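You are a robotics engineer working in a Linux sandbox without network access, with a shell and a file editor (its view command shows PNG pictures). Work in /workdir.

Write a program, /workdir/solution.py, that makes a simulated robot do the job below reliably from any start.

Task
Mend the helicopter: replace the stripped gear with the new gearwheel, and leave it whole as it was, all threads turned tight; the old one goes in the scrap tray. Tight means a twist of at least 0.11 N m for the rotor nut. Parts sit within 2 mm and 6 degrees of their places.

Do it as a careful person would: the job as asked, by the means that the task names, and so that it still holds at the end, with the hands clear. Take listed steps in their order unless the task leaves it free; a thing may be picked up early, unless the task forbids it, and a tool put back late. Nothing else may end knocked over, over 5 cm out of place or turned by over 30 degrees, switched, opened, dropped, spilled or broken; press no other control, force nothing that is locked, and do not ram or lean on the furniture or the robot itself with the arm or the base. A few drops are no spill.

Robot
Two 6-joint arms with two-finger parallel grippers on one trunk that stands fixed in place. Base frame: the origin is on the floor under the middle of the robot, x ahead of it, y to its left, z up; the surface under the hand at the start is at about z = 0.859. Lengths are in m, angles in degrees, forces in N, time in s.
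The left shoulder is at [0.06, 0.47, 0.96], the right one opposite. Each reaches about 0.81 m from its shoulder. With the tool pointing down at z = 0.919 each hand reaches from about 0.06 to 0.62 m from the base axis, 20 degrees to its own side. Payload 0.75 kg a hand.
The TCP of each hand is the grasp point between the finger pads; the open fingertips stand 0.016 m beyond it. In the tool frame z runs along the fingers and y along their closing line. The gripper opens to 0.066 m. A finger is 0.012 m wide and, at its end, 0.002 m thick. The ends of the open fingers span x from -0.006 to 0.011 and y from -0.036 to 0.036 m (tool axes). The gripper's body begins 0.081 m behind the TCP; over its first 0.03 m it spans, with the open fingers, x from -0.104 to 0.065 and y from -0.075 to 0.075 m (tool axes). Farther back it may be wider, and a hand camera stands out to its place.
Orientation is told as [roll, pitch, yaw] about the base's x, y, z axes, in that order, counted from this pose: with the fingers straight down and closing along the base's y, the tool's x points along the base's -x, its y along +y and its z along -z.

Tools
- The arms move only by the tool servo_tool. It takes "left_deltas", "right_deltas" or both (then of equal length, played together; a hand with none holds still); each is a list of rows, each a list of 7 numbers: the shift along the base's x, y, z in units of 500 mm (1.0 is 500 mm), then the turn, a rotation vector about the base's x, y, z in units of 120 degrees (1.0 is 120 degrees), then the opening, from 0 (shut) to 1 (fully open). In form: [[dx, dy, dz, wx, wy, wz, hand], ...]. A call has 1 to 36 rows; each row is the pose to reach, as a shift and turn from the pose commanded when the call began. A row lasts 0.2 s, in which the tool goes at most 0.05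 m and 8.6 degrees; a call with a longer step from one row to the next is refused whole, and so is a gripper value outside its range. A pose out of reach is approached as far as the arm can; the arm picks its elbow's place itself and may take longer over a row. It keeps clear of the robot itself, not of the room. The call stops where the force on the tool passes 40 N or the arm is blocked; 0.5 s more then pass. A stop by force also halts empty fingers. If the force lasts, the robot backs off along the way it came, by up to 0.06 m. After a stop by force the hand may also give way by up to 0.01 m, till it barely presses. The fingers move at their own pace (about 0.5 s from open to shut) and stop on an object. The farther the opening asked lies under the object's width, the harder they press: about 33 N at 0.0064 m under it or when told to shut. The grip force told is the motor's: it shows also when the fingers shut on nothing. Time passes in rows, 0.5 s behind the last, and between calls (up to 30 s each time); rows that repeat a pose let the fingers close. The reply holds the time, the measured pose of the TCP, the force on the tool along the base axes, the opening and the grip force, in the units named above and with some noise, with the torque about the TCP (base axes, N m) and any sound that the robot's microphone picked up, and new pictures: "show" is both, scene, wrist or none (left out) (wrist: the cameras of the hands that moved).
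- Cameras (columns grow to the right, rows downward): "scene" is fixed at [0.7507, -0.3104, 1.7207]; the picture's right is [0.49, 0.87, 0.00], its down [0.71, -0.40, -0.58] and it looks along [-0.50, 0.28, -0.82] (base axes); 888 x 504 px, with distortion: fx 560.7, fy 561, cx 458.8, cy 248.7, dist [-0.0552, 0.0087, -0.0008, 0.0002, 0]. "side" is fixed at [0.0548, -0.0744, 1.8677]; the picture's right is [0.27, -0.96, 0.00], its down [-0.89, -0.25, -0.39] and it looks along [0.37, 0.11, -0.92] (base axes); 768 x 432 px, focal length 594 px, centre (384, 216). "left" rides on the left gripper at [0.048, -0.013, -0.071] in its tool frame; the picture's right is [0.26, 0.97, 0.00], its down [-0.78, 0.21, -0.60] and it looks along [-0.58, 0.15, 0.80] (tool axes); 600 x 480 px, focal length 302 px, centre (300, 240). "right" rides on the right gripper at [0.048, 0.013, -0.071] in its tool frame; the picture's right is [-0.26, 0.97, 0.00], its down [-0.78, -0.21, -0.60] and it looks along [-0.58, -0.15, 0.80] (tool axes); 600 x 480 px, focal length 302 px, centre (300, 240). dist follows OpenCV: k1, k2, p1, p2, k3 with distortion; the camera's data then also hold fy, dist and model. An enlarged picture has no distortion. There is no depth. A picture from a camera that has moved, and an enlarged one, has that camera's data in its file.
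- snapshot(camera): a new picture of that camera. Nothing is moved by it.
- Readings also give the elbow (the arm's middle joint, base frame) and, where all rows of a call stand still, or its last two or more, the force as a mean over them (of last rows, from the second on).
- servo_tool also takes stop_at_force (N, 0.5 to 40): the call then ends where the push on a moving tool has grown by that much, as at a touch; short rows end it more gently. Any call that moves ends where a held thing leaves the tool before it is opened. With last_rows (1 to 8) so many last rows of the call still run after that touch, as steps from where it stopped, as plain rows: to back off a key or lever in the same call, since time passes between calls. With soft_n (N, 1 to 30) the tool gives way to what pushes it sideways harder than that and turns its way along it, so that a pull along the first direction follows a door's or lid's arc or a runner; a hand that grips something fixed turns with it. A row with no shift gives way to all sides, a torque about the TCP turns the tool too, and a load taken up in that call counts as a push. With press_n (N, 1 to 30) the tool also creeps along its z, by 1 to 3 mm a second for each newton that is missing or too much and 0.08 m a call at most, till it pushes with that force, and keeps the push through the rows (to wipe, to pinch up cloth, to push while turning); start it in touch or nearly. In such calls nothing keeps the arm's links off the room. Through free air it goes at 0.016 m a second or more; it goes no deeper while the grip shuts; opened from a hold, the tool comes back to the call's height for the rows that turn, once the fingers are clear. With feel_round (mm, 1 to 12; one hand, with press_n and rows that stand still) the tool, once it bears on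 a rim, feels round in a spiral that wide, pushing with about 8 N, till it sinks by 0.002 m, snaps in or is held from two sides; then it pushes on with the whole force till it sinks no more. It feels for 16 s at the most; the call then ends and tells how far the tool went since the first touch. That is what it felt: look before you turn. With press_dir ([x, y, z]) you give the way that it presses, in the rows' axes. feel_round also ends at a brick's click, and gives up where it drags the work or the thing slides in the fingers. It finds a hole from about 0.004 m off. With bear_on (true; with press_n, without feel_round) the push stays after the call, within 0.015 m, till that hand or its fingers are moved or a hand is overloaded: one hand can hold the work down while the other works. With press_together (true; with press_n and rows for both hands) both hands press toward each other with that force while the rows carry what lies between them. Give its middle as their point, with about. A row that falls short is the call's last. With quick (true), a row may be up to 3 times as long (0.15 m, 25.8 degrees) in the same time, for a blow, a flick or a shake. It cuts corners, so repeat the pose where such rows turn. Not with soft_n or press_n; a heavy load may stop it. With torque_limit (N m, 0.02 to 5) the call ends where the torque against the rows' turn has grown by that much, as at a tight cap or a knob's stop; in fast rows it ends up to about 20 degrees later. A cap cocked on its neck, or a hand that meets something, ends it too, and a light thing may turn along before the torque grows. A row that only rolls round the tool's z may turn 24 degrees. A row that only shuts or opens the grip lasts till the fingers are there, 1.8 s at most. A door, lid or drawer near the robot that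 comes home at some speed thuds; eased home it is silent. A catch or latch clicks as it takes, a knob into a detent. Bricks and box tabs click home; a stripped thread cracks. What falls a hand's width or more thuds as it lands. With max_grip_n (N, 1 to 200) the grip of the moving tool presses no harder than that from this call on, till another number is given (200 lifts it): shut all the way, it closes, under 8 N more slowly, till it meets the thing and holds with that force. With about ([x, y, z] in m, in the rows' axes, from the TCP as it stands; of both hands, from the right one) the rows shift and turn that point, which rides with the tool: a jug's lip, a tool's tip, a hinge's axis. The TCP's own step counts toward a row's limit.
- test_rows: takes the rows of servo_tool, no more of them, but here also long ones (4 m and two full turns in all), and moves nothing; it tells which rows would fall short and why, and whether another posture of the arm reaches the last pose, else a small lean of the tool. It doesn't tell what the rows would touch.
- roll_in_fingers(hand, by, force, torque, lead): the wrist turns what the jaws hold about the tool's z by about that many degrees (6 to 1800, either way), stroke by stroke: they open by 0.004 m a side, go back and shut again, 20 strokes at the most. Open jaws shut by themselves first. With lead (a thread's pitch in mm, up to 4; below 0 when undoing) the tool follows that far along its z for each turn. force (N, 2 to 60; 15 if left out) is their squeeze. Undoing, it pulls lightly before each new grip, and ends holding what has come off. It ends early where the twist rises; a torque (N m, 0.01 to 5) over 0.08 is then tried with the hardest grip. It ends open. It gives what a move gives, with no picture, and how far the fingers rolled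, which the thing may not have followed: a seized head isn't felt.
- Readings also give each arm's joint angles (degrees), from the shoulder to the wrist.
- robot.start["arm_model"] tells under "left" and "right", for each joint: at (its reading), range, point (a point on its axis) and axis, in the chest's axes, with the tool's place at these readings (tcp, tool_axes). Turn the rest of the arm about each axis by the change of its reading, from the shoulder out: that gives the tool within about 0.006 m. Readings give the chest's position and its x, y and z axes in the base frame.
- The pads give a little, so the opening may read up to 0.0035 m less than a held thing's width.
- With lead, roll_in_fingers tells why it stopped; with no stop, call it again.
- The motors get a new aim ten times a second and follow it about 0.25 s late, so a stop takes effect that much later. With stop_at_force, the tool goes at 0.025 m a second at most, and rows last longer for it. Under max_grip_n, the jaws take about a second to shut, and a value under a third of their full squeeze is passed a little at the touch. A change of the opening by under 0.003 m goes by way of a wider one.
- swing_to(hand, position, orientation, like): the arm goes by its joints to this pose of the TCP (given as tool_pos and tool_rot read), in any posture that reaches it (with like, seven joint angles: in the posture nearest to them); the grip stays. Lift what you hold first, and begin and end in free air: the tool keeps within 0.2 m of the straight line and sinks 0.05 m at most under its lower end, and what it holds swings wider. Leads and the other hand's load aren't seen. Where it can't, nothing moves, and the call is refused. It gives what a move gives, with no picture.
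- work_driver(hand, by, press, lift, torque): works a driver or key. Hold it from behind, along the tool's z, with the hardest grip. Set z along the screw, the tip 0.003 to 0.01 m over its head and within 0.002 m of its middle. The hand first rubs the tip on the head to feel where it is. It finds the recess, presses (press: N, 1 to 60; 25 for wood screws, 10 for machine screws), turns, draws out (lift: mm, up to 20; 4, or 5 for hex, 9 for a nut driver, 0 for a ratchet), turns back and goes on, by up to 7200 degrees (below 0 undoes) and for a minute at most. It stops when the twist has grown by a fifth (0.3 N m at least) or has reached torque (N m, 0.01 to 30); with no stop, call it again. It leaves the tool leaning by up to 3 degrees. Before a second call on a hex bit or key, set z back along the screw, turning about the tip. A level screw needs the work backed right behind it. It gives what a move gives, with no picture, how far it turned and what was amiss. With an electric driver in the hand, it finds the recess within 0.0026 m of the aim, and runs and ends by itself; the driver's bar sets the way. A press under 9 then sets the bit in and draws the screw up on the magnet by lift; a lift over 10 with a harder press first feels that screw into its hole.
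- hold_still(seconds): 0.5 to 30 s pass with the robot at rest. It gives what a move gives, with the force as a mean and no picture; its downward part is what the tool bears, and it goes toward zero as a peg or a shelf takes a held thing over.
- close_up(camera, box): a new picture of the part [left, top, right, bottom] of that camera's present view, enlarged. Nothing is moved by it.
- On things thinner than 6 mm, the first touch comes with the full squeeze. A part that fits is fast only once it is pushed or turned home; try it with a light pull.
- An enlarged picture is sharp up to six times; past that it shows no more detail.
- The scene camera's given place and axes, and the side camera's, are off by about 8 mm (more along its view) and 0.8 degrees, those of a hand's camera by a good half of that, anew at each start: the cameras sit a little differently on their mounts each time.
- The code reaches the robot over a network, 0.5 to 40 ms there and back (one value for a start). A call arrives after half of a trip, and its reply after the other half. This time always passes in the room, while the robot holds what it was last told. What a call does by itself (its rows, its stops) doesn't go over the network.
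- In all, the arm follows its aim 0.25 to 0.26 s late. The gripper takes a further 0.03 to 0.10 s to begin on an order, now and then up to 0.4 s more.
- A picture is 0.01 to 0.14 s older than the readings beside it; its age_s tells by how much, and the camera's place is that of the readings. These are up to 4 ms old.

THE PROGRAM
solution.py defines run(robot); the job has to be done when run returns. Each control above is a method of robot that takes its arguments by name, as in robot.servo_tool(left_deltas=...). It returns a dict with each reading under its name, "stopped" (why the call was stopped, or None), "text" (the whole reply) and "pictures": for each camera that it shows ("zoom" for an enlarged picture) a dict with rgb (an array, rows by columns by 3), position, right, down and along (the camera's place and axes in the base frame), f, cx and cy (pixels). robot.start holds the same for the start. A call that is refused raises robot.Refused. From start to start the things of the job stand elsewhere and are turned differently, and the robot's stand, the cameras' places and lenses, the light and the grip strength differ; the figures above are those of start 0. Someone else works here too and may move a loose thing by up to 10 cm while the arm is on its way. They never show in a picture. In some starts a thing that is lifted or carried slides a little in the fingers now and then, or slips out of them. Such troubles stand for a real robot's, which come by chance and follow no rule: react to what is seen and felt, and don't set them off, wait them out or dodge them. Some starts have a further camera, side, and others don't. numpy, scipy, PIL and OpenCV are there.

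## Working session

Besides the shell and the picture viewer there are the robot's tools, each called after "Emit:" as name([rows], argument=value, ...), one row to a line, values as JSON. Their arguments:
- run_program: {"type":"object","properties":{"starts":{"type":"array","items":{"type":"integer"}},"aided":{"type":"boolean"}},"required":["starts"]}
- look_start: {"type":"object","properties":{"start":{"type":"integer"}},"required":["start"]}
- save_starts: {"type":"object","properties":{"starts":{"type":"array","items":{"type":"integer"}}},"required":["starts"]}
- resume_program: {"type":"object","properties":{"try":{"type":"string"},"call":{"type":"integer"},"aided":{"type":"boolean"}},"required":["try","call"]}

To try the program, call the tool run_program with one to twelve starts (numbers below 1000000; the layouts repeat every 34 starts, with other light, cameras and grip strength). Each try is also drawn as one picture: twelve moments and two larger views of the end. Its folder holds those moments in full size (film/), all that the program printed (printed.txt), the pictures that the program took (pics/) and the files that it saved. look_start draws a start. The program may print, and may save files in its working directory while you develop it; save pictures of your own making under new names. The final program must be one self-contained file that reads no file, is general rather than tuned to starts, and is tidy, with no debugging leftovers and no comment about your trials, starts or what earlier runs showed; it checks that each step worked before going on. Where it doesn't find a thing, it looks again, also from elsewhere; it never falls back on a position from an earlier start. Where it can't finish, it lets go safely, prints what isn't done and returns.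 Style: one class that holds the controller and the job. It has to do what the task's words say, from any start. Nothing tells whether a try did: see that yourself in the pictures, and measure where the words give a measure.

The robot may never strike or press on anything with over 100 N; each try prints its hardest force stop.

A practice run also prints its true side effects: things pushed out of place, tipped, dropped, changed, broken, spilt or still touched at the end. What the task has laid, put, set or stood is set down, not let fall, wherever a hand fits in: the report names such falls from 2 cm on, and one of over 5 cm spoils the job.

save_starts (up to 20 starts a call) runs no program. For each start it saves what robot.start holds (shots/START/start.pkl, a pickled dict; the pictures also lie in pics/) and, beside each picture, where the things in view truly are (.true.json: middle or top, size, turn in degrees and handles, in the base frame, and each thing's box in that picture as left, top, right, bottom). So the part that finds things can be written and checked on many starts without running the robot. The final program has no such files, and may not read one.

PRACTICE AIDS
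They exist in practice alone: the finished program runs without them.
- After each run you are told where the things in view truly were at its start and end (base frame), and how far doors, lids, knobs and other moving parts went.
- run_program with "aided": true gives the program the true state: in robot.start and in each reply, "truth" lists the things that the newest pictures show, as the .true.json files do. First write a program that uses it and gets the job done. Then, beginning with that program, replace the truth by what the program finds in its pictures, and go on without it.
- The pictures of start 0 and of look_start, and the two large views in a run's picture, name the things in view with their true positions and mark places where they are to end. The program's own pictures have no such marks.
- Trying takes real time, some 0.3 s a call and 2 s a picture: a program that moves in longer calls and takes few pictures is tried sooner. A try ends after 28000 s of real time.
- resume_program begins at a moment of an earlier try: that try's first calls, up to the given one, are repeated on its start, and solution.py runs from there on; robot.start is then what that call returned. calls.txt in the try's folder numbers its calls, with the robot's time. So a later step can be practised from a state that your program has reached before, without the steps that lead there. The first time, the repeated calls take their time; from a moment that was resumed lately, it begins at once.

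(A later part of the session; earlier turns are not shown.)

```bash
cd /workdir && cat src/d_pictures.py src/e_class.py
```

```text
# ---------------------------------------------------------------- pictures

def camera_pose(picture):
    axes = np.array([picture["right"], picture["down"], picture["along"]]).T
    return frame(np.array(picture["position"]) * 1e3, Rotation.from_matrix(axes).as_matrix())


def make_view(picture, camera):
    rgb, f = picture["rgb"], picture["f"]
    centre = np.array([picture["cx"], picture["cy"]]) - 0.5
    if picture.get("dist") is not None:
        lens = np.array([[f, 0, centre[0]], [0, picture.get("fy", f), centre[1]], [0, 0, 1]])
        ideal = np.array([[f, 0, centre[0]], [0, f, centre[1]], [0, 0, 1]])
        rgb = cv2.undistort(rgb, lens, np.array(picture["dist"], float), None, ideal)
    r, g, b = cv2.split(np.log(cv2.GaussianBlur(rgb.astype(np.float32), (0, 0), 0.9) + 40))
    tones = np.dstack([(r + g + b) / 3, r - g, 0.7 * ((r + g) / 2 - b)])
    bright = tones[..., 0] >= np.percentile(tones[..., 0], 70)
    tones -= np.median(tones[bright], axis=0)
    return SimpleNamespace(camera=camera, rgb=rgb, tones=tones, f=f, centre=centre,
                           size=np.array(rgb.shape[1::-1]))


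def project(view, points):
    return view.centre + view.f * points[..., :2] / np.maximum(points[..., 2:], 1e-3)


def sample(image, pixels, border=cv2.BORDER_REPLICATE):
    pixels = pixels.astype(np.float32)
    return cv2.remap(image, pixels[..., 0], pixels[..., 1], cv2.INTER_LINEAR, borderMode=border)


def steps_along(view, pixels, normals, reach):
    """The strongest colour steps along each normal: their offsets in pixels, and weights."""
    offsets = np.arange(-reach - 2.0, reach + 2.5)
    rays = pixels[:, None] + offsets[None, :, None] * normals[:, None]
    aside = normals[:, None, ::-1] * [1, -1]
    profile = sum(sample(view.tones, rays + k * aside) for k in (-1.5, 0, 1.5)) / 3
    slope = norm(profile[:, 2:] - profile[:, :-2], axis=2) / 2
    a, b, c = slope[:, :-2], slope[:, 1:-1], slope[:, 2:]
    peaks = np.where((b > a) & (b >= c), b, 0)
    places = offsets[2:-2] + np.clip((a - c) / np.minimum(2 * (a - 2 * b + c), -1e-9), -0.5, 0.5)
    best = np.argsort(-peaks, axis=1)[:, :4]
    peaks = np.take_along_axis(peaks, best, 1)
    weights = np.clip((peaks - 0.008) / 0.03, 0, 1) * (0.5 + 0.5 * np.clip(peaks / 0.15, 0, 1))
    return np.take_along_axis(places, best, 1), weights


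def tint(tones, colour):
    """How much, from 0 to 1, the tones are of a colour; the bright bench counts as white."""
    red, yellow = tones[..., 1], tones[..., 2]
    amounts = {"red": red / 0.35, "blue": -yellow / 0.18, "yellow": (yellow - np.abs(red) / 2) / 0.12,
               "plain": 1.5 - np.hypot(red, yellow) / 0.12}
    return np.clip(amounts[colour], 0, 1)


def direction(normals):
    return np.round(np.arctan2(normals[:, 1], normals[:, 0]) / (np.pi / 8)).astype(int) % 8


def edge_maps(tones, width):
    """For eight directions, how much like an edge the picture is about each pixel."""
    gx, gy = cv2.Sobel(tones, -1, 1, 0) / 8, cv2.Sobel(tones, -1, 0, 1) / 8
    xx, xy, yy = (gx * gx).sum(2), (gx * gy).sum(2), (gy * gy).sum(2)
    strength = np.clip((np.sqrt(xx + yy) - 0.008) / 0.04, 0, 1)
    maps = []
    for angle in np.arange(8) * np.pi / 8:
        c, s = float(np.cos(angle)), float(np.sin(angle))
        edge = ((c * c * xx + 2 * c * s * xy + s * s * yy) / (xx + yy + 1e-9)) ** 3 * strength
        edge = cv2.GaussianBlur(cv2.dilate(edge, np.ones((2 * width + 1,) * 2)), (0, 0), max(width, 0.7))
        maps.append(edge - 0.7 * cv2.blur(edge, (41, 41)))
    return np.array(maps)


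# ---------------------------------------------------------------- controller and job

SIDES = ("left", "right")
BENCH = 868.0  # nominal height of the work board
CRUISE = 168.0  # fingers and loads travel this high over it
GRIP = 25.0  # N
STROKE = 300.0  # degrees that the wrist turns the nut in one grip
MAP_LOW, MAP_SIZE, MAP_GRAIN = np.array([180.0, -500.0]), np.array([180, 520]), 3.0


class Mechanic:
    """Keeps one estimate of arms, cameras and things, moves by it, and does the repair."""

    def __init__(self, robot):
        self.robot = robot
        self.random = np.random.default_rng(0)
        self.arms = {side: make_arm(robot.start, side) for side in SIDES}
        self.nodes = {}
        self.doubt = np.zeros((0, 0))
        self.take_readings(robot.start)
        for side, arm in self.arms.items():
            arm.mount = inv(forward(arm, arm.joints)[0]) @ camera_pose(robot.start["pictures"][side])
            self.distrust(side)
        self.refresh_hands()
        self.place("scene camera", None, camera_pose(robot.start["pictures"]["scene"]), spread(8, 0.8))
        self.bench = BENCH
        self.bare = np.zeros(MAP_SIZE[::-1], bool)
        self.turns_undone = 0.0

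    # ------------------------------------------------------------ the estimate

    def place(self, name, parent, pose, sigma):
        """Put a thing at a pose in its parent's frame, forgetting what was known of it."""
        if name in self.nodes:
            slot = self.nodes[name].slot
        else:
            slot = slice(len(self.doubt), len(self.doubt) + 6)
            self.doubt = np.pad(self.doubt, (0, 6))
        self.nodes[name] = SimpleNamespace(parent=parent, pose=pose, slot=slot)
        self.doubt[slot, :] = self.doubt[:, slot] = 0
        self.loosen(name, sigma)

    def loosen(self, name, sigma):
        slot = self.nodes[name].slot
        self.doubt[slot, slot] += np.diag(sigma ** 2)

    def distrust(self, side):
        """Forget what is known of the errors in an arm's readings and its camera's mount."""
        self.arms[side].offset[:] = 0
        self.place(f"{side} arm", None, None, np.radians([1.0, 0.6, 0.6, 2.5, 2.5, 2.5]))
        self.place(f"{side} camera", side, self.arms[side].mount, spread(4, 0.5))

    def stand(self, name, pose, mm, degrees, height=0.0):
        """Believe a thing to stand upright on the bench, under a pose."""
        place = (*pose[:2, 3], self.bench + height)
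        self.place(name, None, upright(place, heading(pose)), spread((mm, mm, 1), (0.1, 0.1, degrees)))

    def thread(self, name, height, degrees=0.0):
        """Believe a part to be on the mast."""
        self.place(name, "helicopter", upright((0, 0, height), degrees), spread(0.2, (0.2, 0.2, 1)))

    def on_mast(self, name):
        return inv(self.pose("helicopter")) @ self.pose(name)

    def load(self, side):
        return (self.group(side)[1:] or [None])[0]

    def chain(self, name):
        """A thing's pose in the base frame, and the twist that each unknown gives it."""
        if name is None:
            return np.eye(4), np.zeros((6, len(self.doubt)))
        node = self.nodes[name]
        pose, slopes = self.chain(node.parent)
        if node.pose is None:
            arm = self.arms[name.split()[0]]
            pose, slopes[:, node.slot] = forward(arm, arm.joints + arm.offset)
        else:
            pose = pose @ node.pose
            slopes[:, node.slot] = adjoint(pose)
        return pose, slopes

    def pose(self, name):
        return self.chain(name)[0]

    def group(self, name):
        """A thing and the parts that sit on it."""
        return [name] + [n for n in THINGS if n in self.nodes and self.nodes[n].parent == name]

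    def correct(self, step):
        for name, node in self.nodes.items():
            if node.pose is None:
                self.arms[name.split()[0]].offset += step[node.slot]
            else:
                node.pose = node.pose @ twist(step[node.slot])

    def remember(self):
        return ({name: SimpleNamespace(**vars(node)) for name, node in self.nodes.items()},
                [arm.offset.copy() for arm in self.arms.values()], self.doubt.copy())

    def recall(self, memory):
        nodes, offsets, doubt = memory
        self.nodes = {name: SimpleNamespace(**vars(node)) for name, node in nodes.items()}
        self.doubt = doubt.copy()
        for arm, offset in zip(self.arms.values(), offsets):
            arm.offset = offset.copy()

    # ------------------------------------------------------------ seeing

    def photograph(self, camera):
        reply = self.robot.snapshot(camera=camera)
        return make_view(reply["pictures"][camera], f"{camera} camera")

    def enlarge(self, view, point, times):
        half = view.size / times / 2
        middle = np.clip(project(view, carry(inv(self.pose(view.camera)), point)), half, view.size - half)
        corners = np.r_[middle - half, middle + half].tolist()
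        reply = self.robot.close_up(camera=view.camera.split()[0], box=corners)
        return make_view(reply["pictures"]["zoom"], view.camera)

    def edges_in_sight(self, view, name, alone=False):
        """Where the edges of a thing should show, and how they move with the unknowns."""
        shape, (pose, slopes) = SHAPES[name], self.chain(name)
        camera, camera_slopes = self.chain(view.camera)
        eye, to_camera = camera[:3, 3], inv(camera)
        local = outline(shape, carry(inv(pose), eye))
        points = carry(pose, local)
        seen = carry(to_camera, points)
        pixels = project(view, seen)
        along = project(view, carry(to_camera @ pose, local + 0.1 * shape.along)) - pixels
        good = (seen[:, 2] > 10) & (norm(along, axis=1) * seen[:, 2] / view.f > 0.03)
        if not alone:
            good &= (pixels > 3).all(1) & (pixels < view.size - 4).all(1)
        for other in [name] if alone else [n for n in self.nodes if n in SHAPES]:
            into = inv(self.pose(other))
            skin = -1.0 if "finger" in other and other != name else 0.35
            good[good] = ~hidden(SHAPES[other], carry(into, points[good]), carry(into, eye), skin)
        points, seen, normals = points[good], seen[good], unit(along[good])[:, ::-1] * [-1, 1]
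        pull = np.c_[normals, -(normals * seen[:, :2]).sum(1) / seen[:, 2]] * (view.f / seen[:, 2:])
        pull = pull @ camera[:3, :3].T
        return SimpleNamespace(local=local[good], pixels=pixels[good], normals=normals,
                               slopes=np.c_[pull, np.cross(points, pull)] @ (slopes - camera_slopes))

    def fit(self, views, names, widths=(4, 2.5, 1.5, 1.0), head_start=None):
        """Refine the estimate so that the things' edges fall on edges in the views."""
        total = np.zeros(len(self.doubt)) if head_start is None else head_start.copy()
        self.correct(total)
        identity, firmness = np.eye(len(total)), np.zeros_like(self.doubt)
        for width in widths:
            found = [(view, self.edges_in_sight(view, name)) for view in views for name in names]
            found = [(e.slopes, *steps_along(view, e.pixels, e.normals, int(3 * width + 2)))
                     for view, e in found if len(e.pixels)]
            if not found:
                return
            slopes, offsets, weights = (np.vstack(column) for column in zip(*found))
            sigma = np.clip(1.5 * np.sqrt((slopes @ self.doubt * slopes).sum(1)), 1.0, width)
            step = np.zeros_like(total)
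            for _ in range(4):
                left = offsets - (slopes @ step)[:, None]
                share = weights * np.exp(-0.5 * (left / sigma[:, None]) ** 2)
                mass = share.sum(1)
                miss = (share * left).sum(1) / (mass + 1e-9) + slopes @ (step + total)
                trust = mass / (mass + 0.15) / (1.8 * sigma) ** 2
                firmness = slopes.T @ (slopes * trust[:, None])
                step = solve(identity + self.doubt @ firmness, self.doubt @ (slopes.T @ (trust * miss))) - total
            self.correct(step)
            total += step
        self.doubt = solve(identity + self.doubt @ firmness, self.doubt)
        self.doubt = (self.doubt + self.doubt.T) / 2

    def match(self, view, names):
        """How well the things' edges show where they are believed to be."""
        if not hasattr(view, "sharp"):
            view.sharp = edge_maps(view.tones, 0)
        scores = []
        for name in names:
            edges = self.edges_in_sight(view, name)
            u, v = np.round(edges.pixels).astype(int).T
            scores += list(view.sharp[direction(edges.normals), v, u])
        return np.sum(scores) / max(len(scores), 25)

    def guesses(self, view, names, count=3):
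        """Likely corrections of the estimate, found by trying many against the view's edges."""
        if not hasattr(view, "soft"):
            view.soft = edge_maps(view.tones, 2)
        (pose, slopes), (camera, camera_slopes) = self.chain(names[0]), self.chain(view.camera)
        edges = [self.edges_in_sight(view, name, alone=len(names) == 1) for name in names]
        points = np.vstack([carry(inv(pose) @ self.pose(n), e.local) for n, e in zip(names, edges)])
        layers = direction(np.vstack([e.normals for e in edges]))
        if len(points) < 10:
            return []
        some = self.random.permutation(len(points))[:160]
        points, layers = points[some].astype(np.float32), layers[some]
        slopes = inv(adjoint(pose)) @ (slopes - camera_slopes)
        covariance = slopes @ self.doubt @ slopes.T + np.diag(spread(0.05, 0.02) ** 2)
        root, seen = np.linalg.cholesky(covariance), inv(camera) @ pose
        maps = np.pad(view.soft, ((0, 0), (1, 1), (1, 1)))

        def score(draws):
            steps = draws @ root.T
            axes = (seen[:3, :3] @ Rotation.from_rotvec(steps[:, 3:]).as_matrix()).astype(np.float32)
            spots = points @ axes.transpose(0, 2, 1) + carry(seen, steps[:, :3])[:, None].astype(np.float32)
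            pixels = np.clip(project(view, spots) + 1.5, 0, view.size + 1).astype(np.int32)
            return maps[layers, pixels[..., 1], pixels[..., 0]].mean(1) - 0.002 * (draws ** 2).sum(1)

        draws = self.random.normal(size=(12000, 6)) * 1.3
        scores = np.concatenate([score(some) for some in np.split(draws, 6)])
        best = np.argsort(-scores)[:40]
        draws, scores = draws[best], scores[best]
        for stride in (0.4, 0.25, 0.15, 0.1, 0.06, 0.03):
            trials = draws[:, None] + stride * self.random.normal(size=(len(draws), 40, 6))
            trials[:, 0] = draws
            scores = score(trials.reshape(-1, 6)).reshape(len(draws), -1)
            draws, scores = trials[np.arange(len(draws)), scores.argmax(1)], scores.max(1)
        chosen = []
        for step in draws[np.argsort(-scores)] @ root.T:
            pixels = project(view, carry(seen @ twist(step), points))
            if len(chosen) < count and all(np.median(norm(pixels - p, axis=1)) > 4 for _, p in chosen):
                chosen.append((step, pixels))
        return [self.doubt @ slopes.T @ solve(covariance, step) for step, _ in chosen]

    def lock(self, view, names):
        """Search widely for things that stand together, keep the best fit and rate it."""
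        memory = self.remember()
        results = [(0.0, memory)]
        for guess in self.guesses(view, names):
            self.fit([view], names, head_start=guess)
            results.append((self.match(view, names), self.remember()))
            self.recall(memory)
        score, memory = max(results, key=lambda result: result[0])
        self.recall(memory)
        return score

    def sight_fingers(self, side):
        """Find how the hand camera is mounted from the dark outline of the fingers."""
        view = self.photograph(side)
        light = cv2.GaussianBlur(view.tones[..., 0], (0, 0), 1.5)
        camera = self.nodes[view.camera]
        fingers, points, normals = [f"{side} finger 1", f"{side} finger -1"], [], []
        for name in fingers:
            edges = self.edges_in_sight(view, name, alone=True)
            seen = inv(camera.pose) @ self.nodes[name].pose
            inside = project(view, carry(seen, [3, 6 * int(name.split()[-1]), -4]))
            outward = np.sign(((edges.pixels - inside) * edges.normals).sum(1))
            points.append(carry(seen, edges.local))
            normals.append(edges.normals * outward[:, None])
        grid = np.stack(np.meshgrid(*[np.arange(-12, 12.1)] * 3), -1).reshape(-1, 3)
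        pixels, normals = project(view, np.vstack(points) - grid[:, None]), np.vstack(normals)
        contrast = sample(light, pixels + 4 * normals) - sample(light, pixels - 4 * normals)
        guess = np.zeros(len(self.doubt))
        guess[camera.slot][:3] = grid[np.clip(contrast, -0.6, 0.6).mean(1).argmax()]
        self.fit([view], fingers, head_start=guess)
        return self.match(view, fingers)
```

```bash
cd /workdir && cat src/f_finding.py src/g_moving.py
```

```text
    # ------------------------------------------------------------ finding

    def overhead(self, view, low, size, grain, height):
        """The view's tones on a level grid above the bench, and where it covers the grid."""
        xs, ys = np.meshgrid(*(low[k] + grain * np.arange(size[k]) for k in (0, 1)))
        seen = carry(inv(self.pose(view.camera)), np.dstack([xs, ys, 0 * xs + self.bench + height]))
        pixels = np.clip(project(view, seen), -10, 2000)
        return sample(view.tones, pixels), ((pixels > 2) & (pixels < view.size - 3)).all(2)

    def template(self, name):
        """Edges of a thing and its parts as seen from above, and the points that show colours."""
        eye, marks = np.array([0, 0, 1e4]), []
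        poses = {n: inv(self.pose(name)) @ self.pose(n) for n in self.group(name)}
        for part, pose in poses.items():
            shape, about = SHAPES[part], THINGS[part]
            points = carry(pose, outline(shape, eye))
            normals = np.cross(shape.along @ pose[:3, :3].T, [0, 0, 1])
            good = norm(normals, axis=1) > 0.7
            for other, place in poses.items():
                good &= ~hidden(SHAPES[other], carry(inv(place), points), eye, 0.35)
            marks += [(point, normal, None) for point, normal in zip(points[good], normals[good])]
        marks = [marks[k] for k in self.random.permutation(len(marks))[:140]]
        for part, pose in poses.items():
            marks += [(point, np.zeros(3), THINGS[part].colour) for point in carry(pose, THINGS[part].paint)]
        return marks

    def scan(self, view, name, middle, reach, count=3):
        """Likely poses of a thing that stands on the bench within reach (x, y) of the middle."""
        marks = self.template(name)
        radius = max(norm(point[:2]) for point, _, _ in marks)
        grain = 3.0 if radius > 100 else 1.5
        pad, size = int(radius / grain) + 2, (2 * np.broadcast_to(reach, 2) / grain).astype(int)
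        low = np.asarray(middle[:2]) - reach
        headings = np.arange(0, THINGS[name].period, np.degrees(2.5 * grain / radius))
        scores = np.zeros((len(headings), size[1], size[0]), np.float32)
        paints = sum(colour is not None for _, _, colour in marks)
        for level in {round(point[2] / 5) for point, _, _ in marks}:
            points, normals, colours = zip(*(mark for mark in marks if round(mark[0][2] / 5) == level))
            tones, covered = self.overhead(view, low - pad * grain, size + 2 * pad, grain, np.mean(points, 0)[2])
            edges = edge_maps(tones, 1) * covered / (len(marks) - paints)
            tints = {colour: tint(tones, colour) * covered * (0.3 / paints) for colour in colours if colour}
            for score, degrees in zip(scores, headings):
                pose = upright(degrees=degrees)
                spots = np.round(carry(pose, points)[:, :2] / grain).astype(int) + pad
                for (u, v), layer, colour in zip(spots, direction(carry(pose, normals)), colours):
                    score += (tints[colour] if colour else edges[layer])[v:v + size[1], u:u + size[0]]
        best, found = scores.max(0), []
        for _ in range(count):
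            v, u = np.unravel_index(best.argmax(), best.shape)
            place = (*(low + grain * np.array([u, v])), self.bench)
            found.append((best[v, u], upright(place, headings[scores[:, v, u].argmax()])))
            cv2.circle(best, (int(u), int(v)), int(25 / grain), -1, -1)
        return found

    def trials(self, view, name, reach):
        """Fit a thing to a view in ever bolder ways; yields how well it shows after each."""
        names, memory, parent = self.group(name), self.remember(), self.nodes[name].parent
        slack = {None: spread((1, 1, 0.03), (0.01, 0.01, 1)),
                 "helicopter": spread((0, 0, 0.5), (0, 0, 1.5))}.get(parent, spread(0.35, 0.7))
        self.loosen(name, slack)
        self.fit([view], names)
        yield self.match(view, names)
        self.recall(memory)
        self.loosen(name, 6 * slack)
        yield self.lock(view, names)
        self.recall(memory)
        for _, pose in self.scan(view, name, self.pose(name)[:, 3], reach) if reach else ():
            if self.vacant(name, pose):
                self.stand(name, pose, 10, 3)
                yield self.lock(view, names)
                self.recall(memory)

    def vacant(self, name, pose):
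        """Whether no other known thing stands where this one seems to be."""
        return all(norm(self.pose(other)[:2, 3] - pose[:2, 3]) > 25 for other in THINGS
                   if other in self.nodes and self.nodes[other].parent is None
                   and other != name and "scrap tray" not in (name, other))

    def confirm(self, view, name, reach=0, least=0.33):
        """Refine a thing's pose from a view; where it doesn't show, nothing changes."""
        kept = memory = self.remember()
        for score in self.trials(view, name, reach):
            if score > least:
                least, kept = score + 0.04, self.remember()
            if score > 0.47:
                break
        self.recall(kept)
        return kept is not memory

    def viewpoint(self, side, name, swerve):
        """A tool pose, swerve degrees round the shoulder, from which the camera faces a thing."""
        arm, target = self.arms[side], self.pose(name)[:3, 3]
        radius = min(norm((target - arm.shoulder)[:2]) - 45, 480)
        x, y, _ = arm.shoulder + polar(radius, azimuth(arm, target) + swerve)
        return pointing_down((x, y, self.bench + 215), np.degrees(np.arctan2(target[1] - y, target[0] - x)))

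    def sweep(self, side):
        """Views of the whole bench that a hand can reach."""
        arm = self.arms[side]
        for aside in np.linspace(-420, 420, 7):
            place = (min(330, arm.shoulder[0] + np.sqrt(480 ** 2 - aside ** 2)), arm.shoulder[1] + aside)
            if -350 < place[1] < 800:
                self.travel(side, pointing_down((*place, self.bench + 235), aside / 20))
                yield self.photograph(side)

    def leads(self, side, name):
        """Places where a lost thing may be: from the scene camera, then from a sweep of the bench."""
        self.rest(side)
        yield from self.overview(self.photograph("scene"), name)
        for view in self.sweep(side):
            for score, pose in self.scan(view, name, self.pose(side)[:2, 3] + (120, 0), 180, 1):
                if score > 0.55:
                    yield pose

    def overview(self, view, name):
        return [pose for _, pose in self.scan(view, name, (430, 200), np.array([230, 720]))]

    def visit(self, side, name, swerves):
        for swerve in swerves:
            self.travel(side, self.viewpoint(side, name, swerve))
            if self.confirm(self.photograph(side), name, reach=140):
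                return True
        return False

    def find(self, side, name):
        """Look for a thing on the bench where it is believed to be, then everywhere."""
        if self.visit(side, name, (0, 10, -10)):
            return
        for pose in self.leads(side, name):
            if self.vacant(name, pose):
                self.stand(name, pose, 15, 3)
                if self.visit(side, name, (0,)):
                    return
        raise RuntimeError(f"the {name} is nowhere to be seen")

    def look(self, side, name=None, closely=False):
        """Refine the poses of a thing and of what the hand holds; a thing that has gone is sought."""
        view, load = self.photograph(side), self.load(side)
        base = name and (self.nodes[name].parent or name)
        if load:
            self.confirm(view, load, least=0.2)
        if base and not self.confirm(view, base):
            self.find(side, base)
            raise InterruptedError(f"the {base} was not where it had been")
        if base != name and not self.confirm(view, name, least=0.2):
            self.stand(name, self.pose(name), 15, 3)
            self.find(side, name)
            raise InterruptedError(f"the {name} was not on the mast")
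        if closely:
            names = (self.group(base) if base else []) + self.group(side)[1:]
            self.fit([self.enlarge(view, carry(self.pose(load or name), (0, 0, 8)), 2.2)], names)
        return view

    def chart(self, view):
        """Note where a view shows bare bench."""
        tones, covered = self.overhead(view, MAP_LOW, MAP_SIZE, MAP_GRAIN, 0)
        slope = norm(np.dstack([cv2.Sobel(tones, -1, 1, 0), cv2.Sobel(tones, -1, 0, 1)]), axis=2) / 8
        plain = covered & (slope < 0.045) & (tones[..., 0] > -0.9) & (tint(tones, "plain") > 0.2)
        plain = cv2.morphologyEx(plain.astype(np.uint8), cv2.MORPH_OPEN, np.ones((3, 3)))
        count, patches = cv2.connectedComponents(plain, connectivity=4)
        if count > 1:
            self.bare |= patches == 1 + np.bincount(patches.ravel())[1:].argmax()

    # ------------------------------------------------------------ moving

    def take_readings(self, reply):
        self.reply = reply
        for side, arm in self.arms.items():
            axes = Rotation.from_euler("xyz", reply[f"{side}_tool_rot"], degrees=True).as_matrix()
            pose = frame(np.array(reply[f"{side}_tool_pos"]) * 1e3, axes @ DOWN)
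            arm.joints = backward(arm, pose, np.radians(reply[f"{side}_joint angles"])[JOINTS])
            arm.width = reply[f"{side}_width"] * 1e3

    def refresh_hands(self):
        for side, arm in self.arms.items():
            self.place(side, f"{side} arm", np.eye(4), spread(0.3, 0.12))
            for s in (1, -1):
                self.place(f"{side} finger {s}", side, frame((0, s * arm.width / 2, 0)), spread((0, 0.3, 0), 0))

    def command(self, tool, **arguments):
        self.take_readings(getattr(self.robot, tool)(**arguments))
        self.refresh_hands()
        return self.reply

    def play(self, side, aims, degrees_a_row=8, **options):
        """Send the arm through commanded poses; returns whether a limit in the options stopped it."""
        arm, limit = self.arms[side], np.array([45.0, np.radians(degrees_a_row)])
        rows, last = [], arm.aim
        for aim in aims:
            step = gap(aim, last)
            count = int(np.ceil(max(1, *(norm(step.reshape(2, 3), axis=1) / limit))))
            rows += [moved(last, step * (k + 1) / count) for k in range(count)]
            last = aim
        while rows:
            deltas = []
            while rows and len(deltas) < 36:
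                delta = gap(rows[0], arm.aim) / np.repeat([500, np.radians(120)], 3)
                if norm(delta.reshape(2, 3), axis=1).max() > 0.95:
                    break
                deltas.append([*delta.tolist(), arm.opening])
                last = rows.pop(0)
            stopped = self.command("servo_tool", **{f"{side}_deltas": deltas}, **options)["stopped"]
            arm.aim = last
            if not stopped and norm(gap(last, aim_for(arm, arm.joints))[:3]) > 30:
                stopped = "it fell short"
            if stopped:
                self.command("hold_still", seconds=1.0)
                arm.way[:], arm.astray = 0, True
                arm.aim = aim_for(arm, arm.joints)
            self.check_load(side)
            if stopped and "torque_limit" not in options:
                raise InterruptedError(f"the {side} arm stopped: {stopped}")
            if stopped:
                return True
        return False

    def check_load(self, side):
        name = self.load(side)
        if name and self.arms[side].width < THINGS[name].across - 5:
            seen = self.on_mast(name)
            if norm(seen[:2, 3]) < 4 and seen[2, 3] < MAST_TOP + 10:
                self.thread(name, THREAD_TOP if name == "nut" else THINGS[name].seat, heading(seen))
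            else:
                self.stand(name, self.pose(name), 15, 10)
            raise InterruptedError(f"the {name} slipped out of the fingers")

    def glide(self, side, *goals, pace=25.0, free=True):
        """Move the tool straight through poses, at pace mm a row, leading each joint by its friction."""
        arm, aims = self.arms[side], []
        joints = arm.joints + arm.offset
        start = forward(arm, joints)[0]
        self.loosen(f"{side} arm", np.full(6, np.radians(0.006) * np.sqrt(norm(gap(goals[-1], start)[:3]))))
        for goal in goals:
            step = gap(goal, start)
            count = int(np.ceil(max(1, norm(step[:3]) / pace, norm(step[3:]) * 200 / pace)))
            for k in range(count):
                pose = moved(start, step * (k + 1) / count)
                if headroom(arm, pose) < -30:
                    raise RuntimeError(f"the {side} arm does not reach so far")
                ahead = backward(arm, raised(pose, min(0, headroom(arm, pose))), joints)
                moving = np.abs(ahead - joints) > np.radians(0.06) / count
                arm.way = np.where(moving, np.sign(ahead - joints), arm.way)
                joints = ahead
                aims.append(aim_for(arm, joints - arm.offset))
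            start = goal
        self.play(side, aims + aims[-1:] * 3)
        if free:
            miss = np.clip(arm.joints + arm.offset - joints, -0.01, 0.01)
            arm.trim = np.clip(arm.trim + 0.35 * miss, -0.012, 0.012)

    def cruising(self, side, pose):
        """The pose raised so that fingers and load clear everything, as far as the arm reaches."""
        load, points = self.load(side), FINGERTIP[None]
        if load:
            points = np.vstack([points, carry(self.nodes[load].pose, THINGS[load].bulk)])
        rise = max(0.0, self.bench + CRUISE - carry(pose, points)[:, 2].min())
        return raised(pose, min(rise, headroom(self.arms[side], pose)))

    def travel(self, side, goal):
        """Rise, and go over everything to above a pose; the wrist never rolls through its limit."""
        arm = self.arms[side]
        if arm.astray:
            self.glide(side, self.cruising(side, self.pose(side)), pace=8, free=False)
            self.swing(side, forward(arm, arm.joints)[0], np.degrees(np.insert(arm.joints, 2, 0)))
        start = self.pose(side)
        spin = (wrist_roll(arm, goal) + azimuth(arm, goal[:3, 3])
                - wrist_roll(arm, start) - azimuth(arm, start[:3, 3]))
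        step = gap(goal, moved(start, spread(0, (0, 0, spin))))
        lean = (turn([0, 0, np.radians(-spin)]) @ step[3:])
        count = int(np.ceil(max(1, norm(step[:2]) / 24, abs(spin) / 7, np.degrees(norm(lean)) / 5)))
        self.glide(side, *(
            self.cruising(side, moved(moved(start, np.r_[step[:3], lean] * share), spread(0, (0, 0, spin * share))))
            for share in (0, 0, *np.linspace(0, 1, count + 1))))

    def swing(self, side, aim, posture):
        """Command a pose outright, so that the steps that follow count from a known one."""
        arm = self.arms[side]
        angles = Rotation.from_matrix(aim[:3, :3] @ DOWN).as_euler("xyz", degrees=True)
        arm.astray = False
        self.command("swing_to", hand=side, position=(aim[:3, 3] / 1e3).tolist(), orientation=angles.tolist(),
                     like=[float(angle) for angle in posture])
        arm.aim, arm.trim = aim, np.zeros(6)

    def rest(self, side):
        """Go high and to the side, out of the way of the other arm and the scene camera."""
        arm, outward = self.arms[side], 25 if side == "left" else -25
        goal = pointing_down((*(arm.shoulder + polar(260, outward))[:2], BENCH + 280), outward)
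        if arm.aim is None:
            self.swing(side, goal, (-25, -15, 0, 90, 0, 105, 0))
        else:
            self.travel(side, goal)

    def roll(self, side, degrees, pace=20.0, **options):
        """Turn the wrist alone, counterclockwise as seen from above."""
        arm = self.arms[side]
        count = int(np.ceil(abs(degrees) / pace))
        aims = [arm.aim @ upright(degrees=-degrees * (k + 1) / count) for k in range(count)]
        arm.way[5] = np.sign(degrees * forward(arm, arm.joints)[1][5, 5])
        return self.play(side, aims + aims[-1:] * 2, degrees_a_row=23, **options)

    def bear(self, side, newtons):
        """Lean down on what the hand holds or touches; with 0, neither push nor pull."""
        arm = self.arms[side]
        pose, screws = forward(arm, arm.joints + arm.offset)
        levers = -(adjoint(frame(-pose[:3, 3])) @ screws)[2] / 1e3
        arm.way = np.where(np.abs(levers) > 0.08, np.sign(levers * newtons), 0)
        step = gap(aim_for(arm, arm.joints + newtons * levers / STIFFNESS), arm.aim)
        self.play(side, [moved(arm.aim, step * share) for share in (0.4, 0.7, 1.0)])

    def set_jaws(self, side, width, **options):
        arm = self.arms[side]
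        arm.opening = float(np.clip(width / 66, 0, 1))
        self.play(side, [arm.aim] * 4, **options)

    def settle(self, side, goal, within=1.0, level=1.8, tries=5):
        """Bring the fingertips to rest at the goal, coming slowly from above."""
        for _ in range(tries):
            tips = carry(self.pose(side), FINGERTIP)
            miss = carry(goal, FINGERTIP) - tips
            if norm(miss[:2]) < within and abs(miss[2]) < level:
                return True
            if abs(miss[2]) < level:
                self.glide(side, raised(goal, -miss[2]), pace=0.5)
                continue
            if miss[2] > -4:
                self.glide(side, raised(goal, 6), pace=4)
            self.glide(side, goal, pace=1.0)
        return False
```

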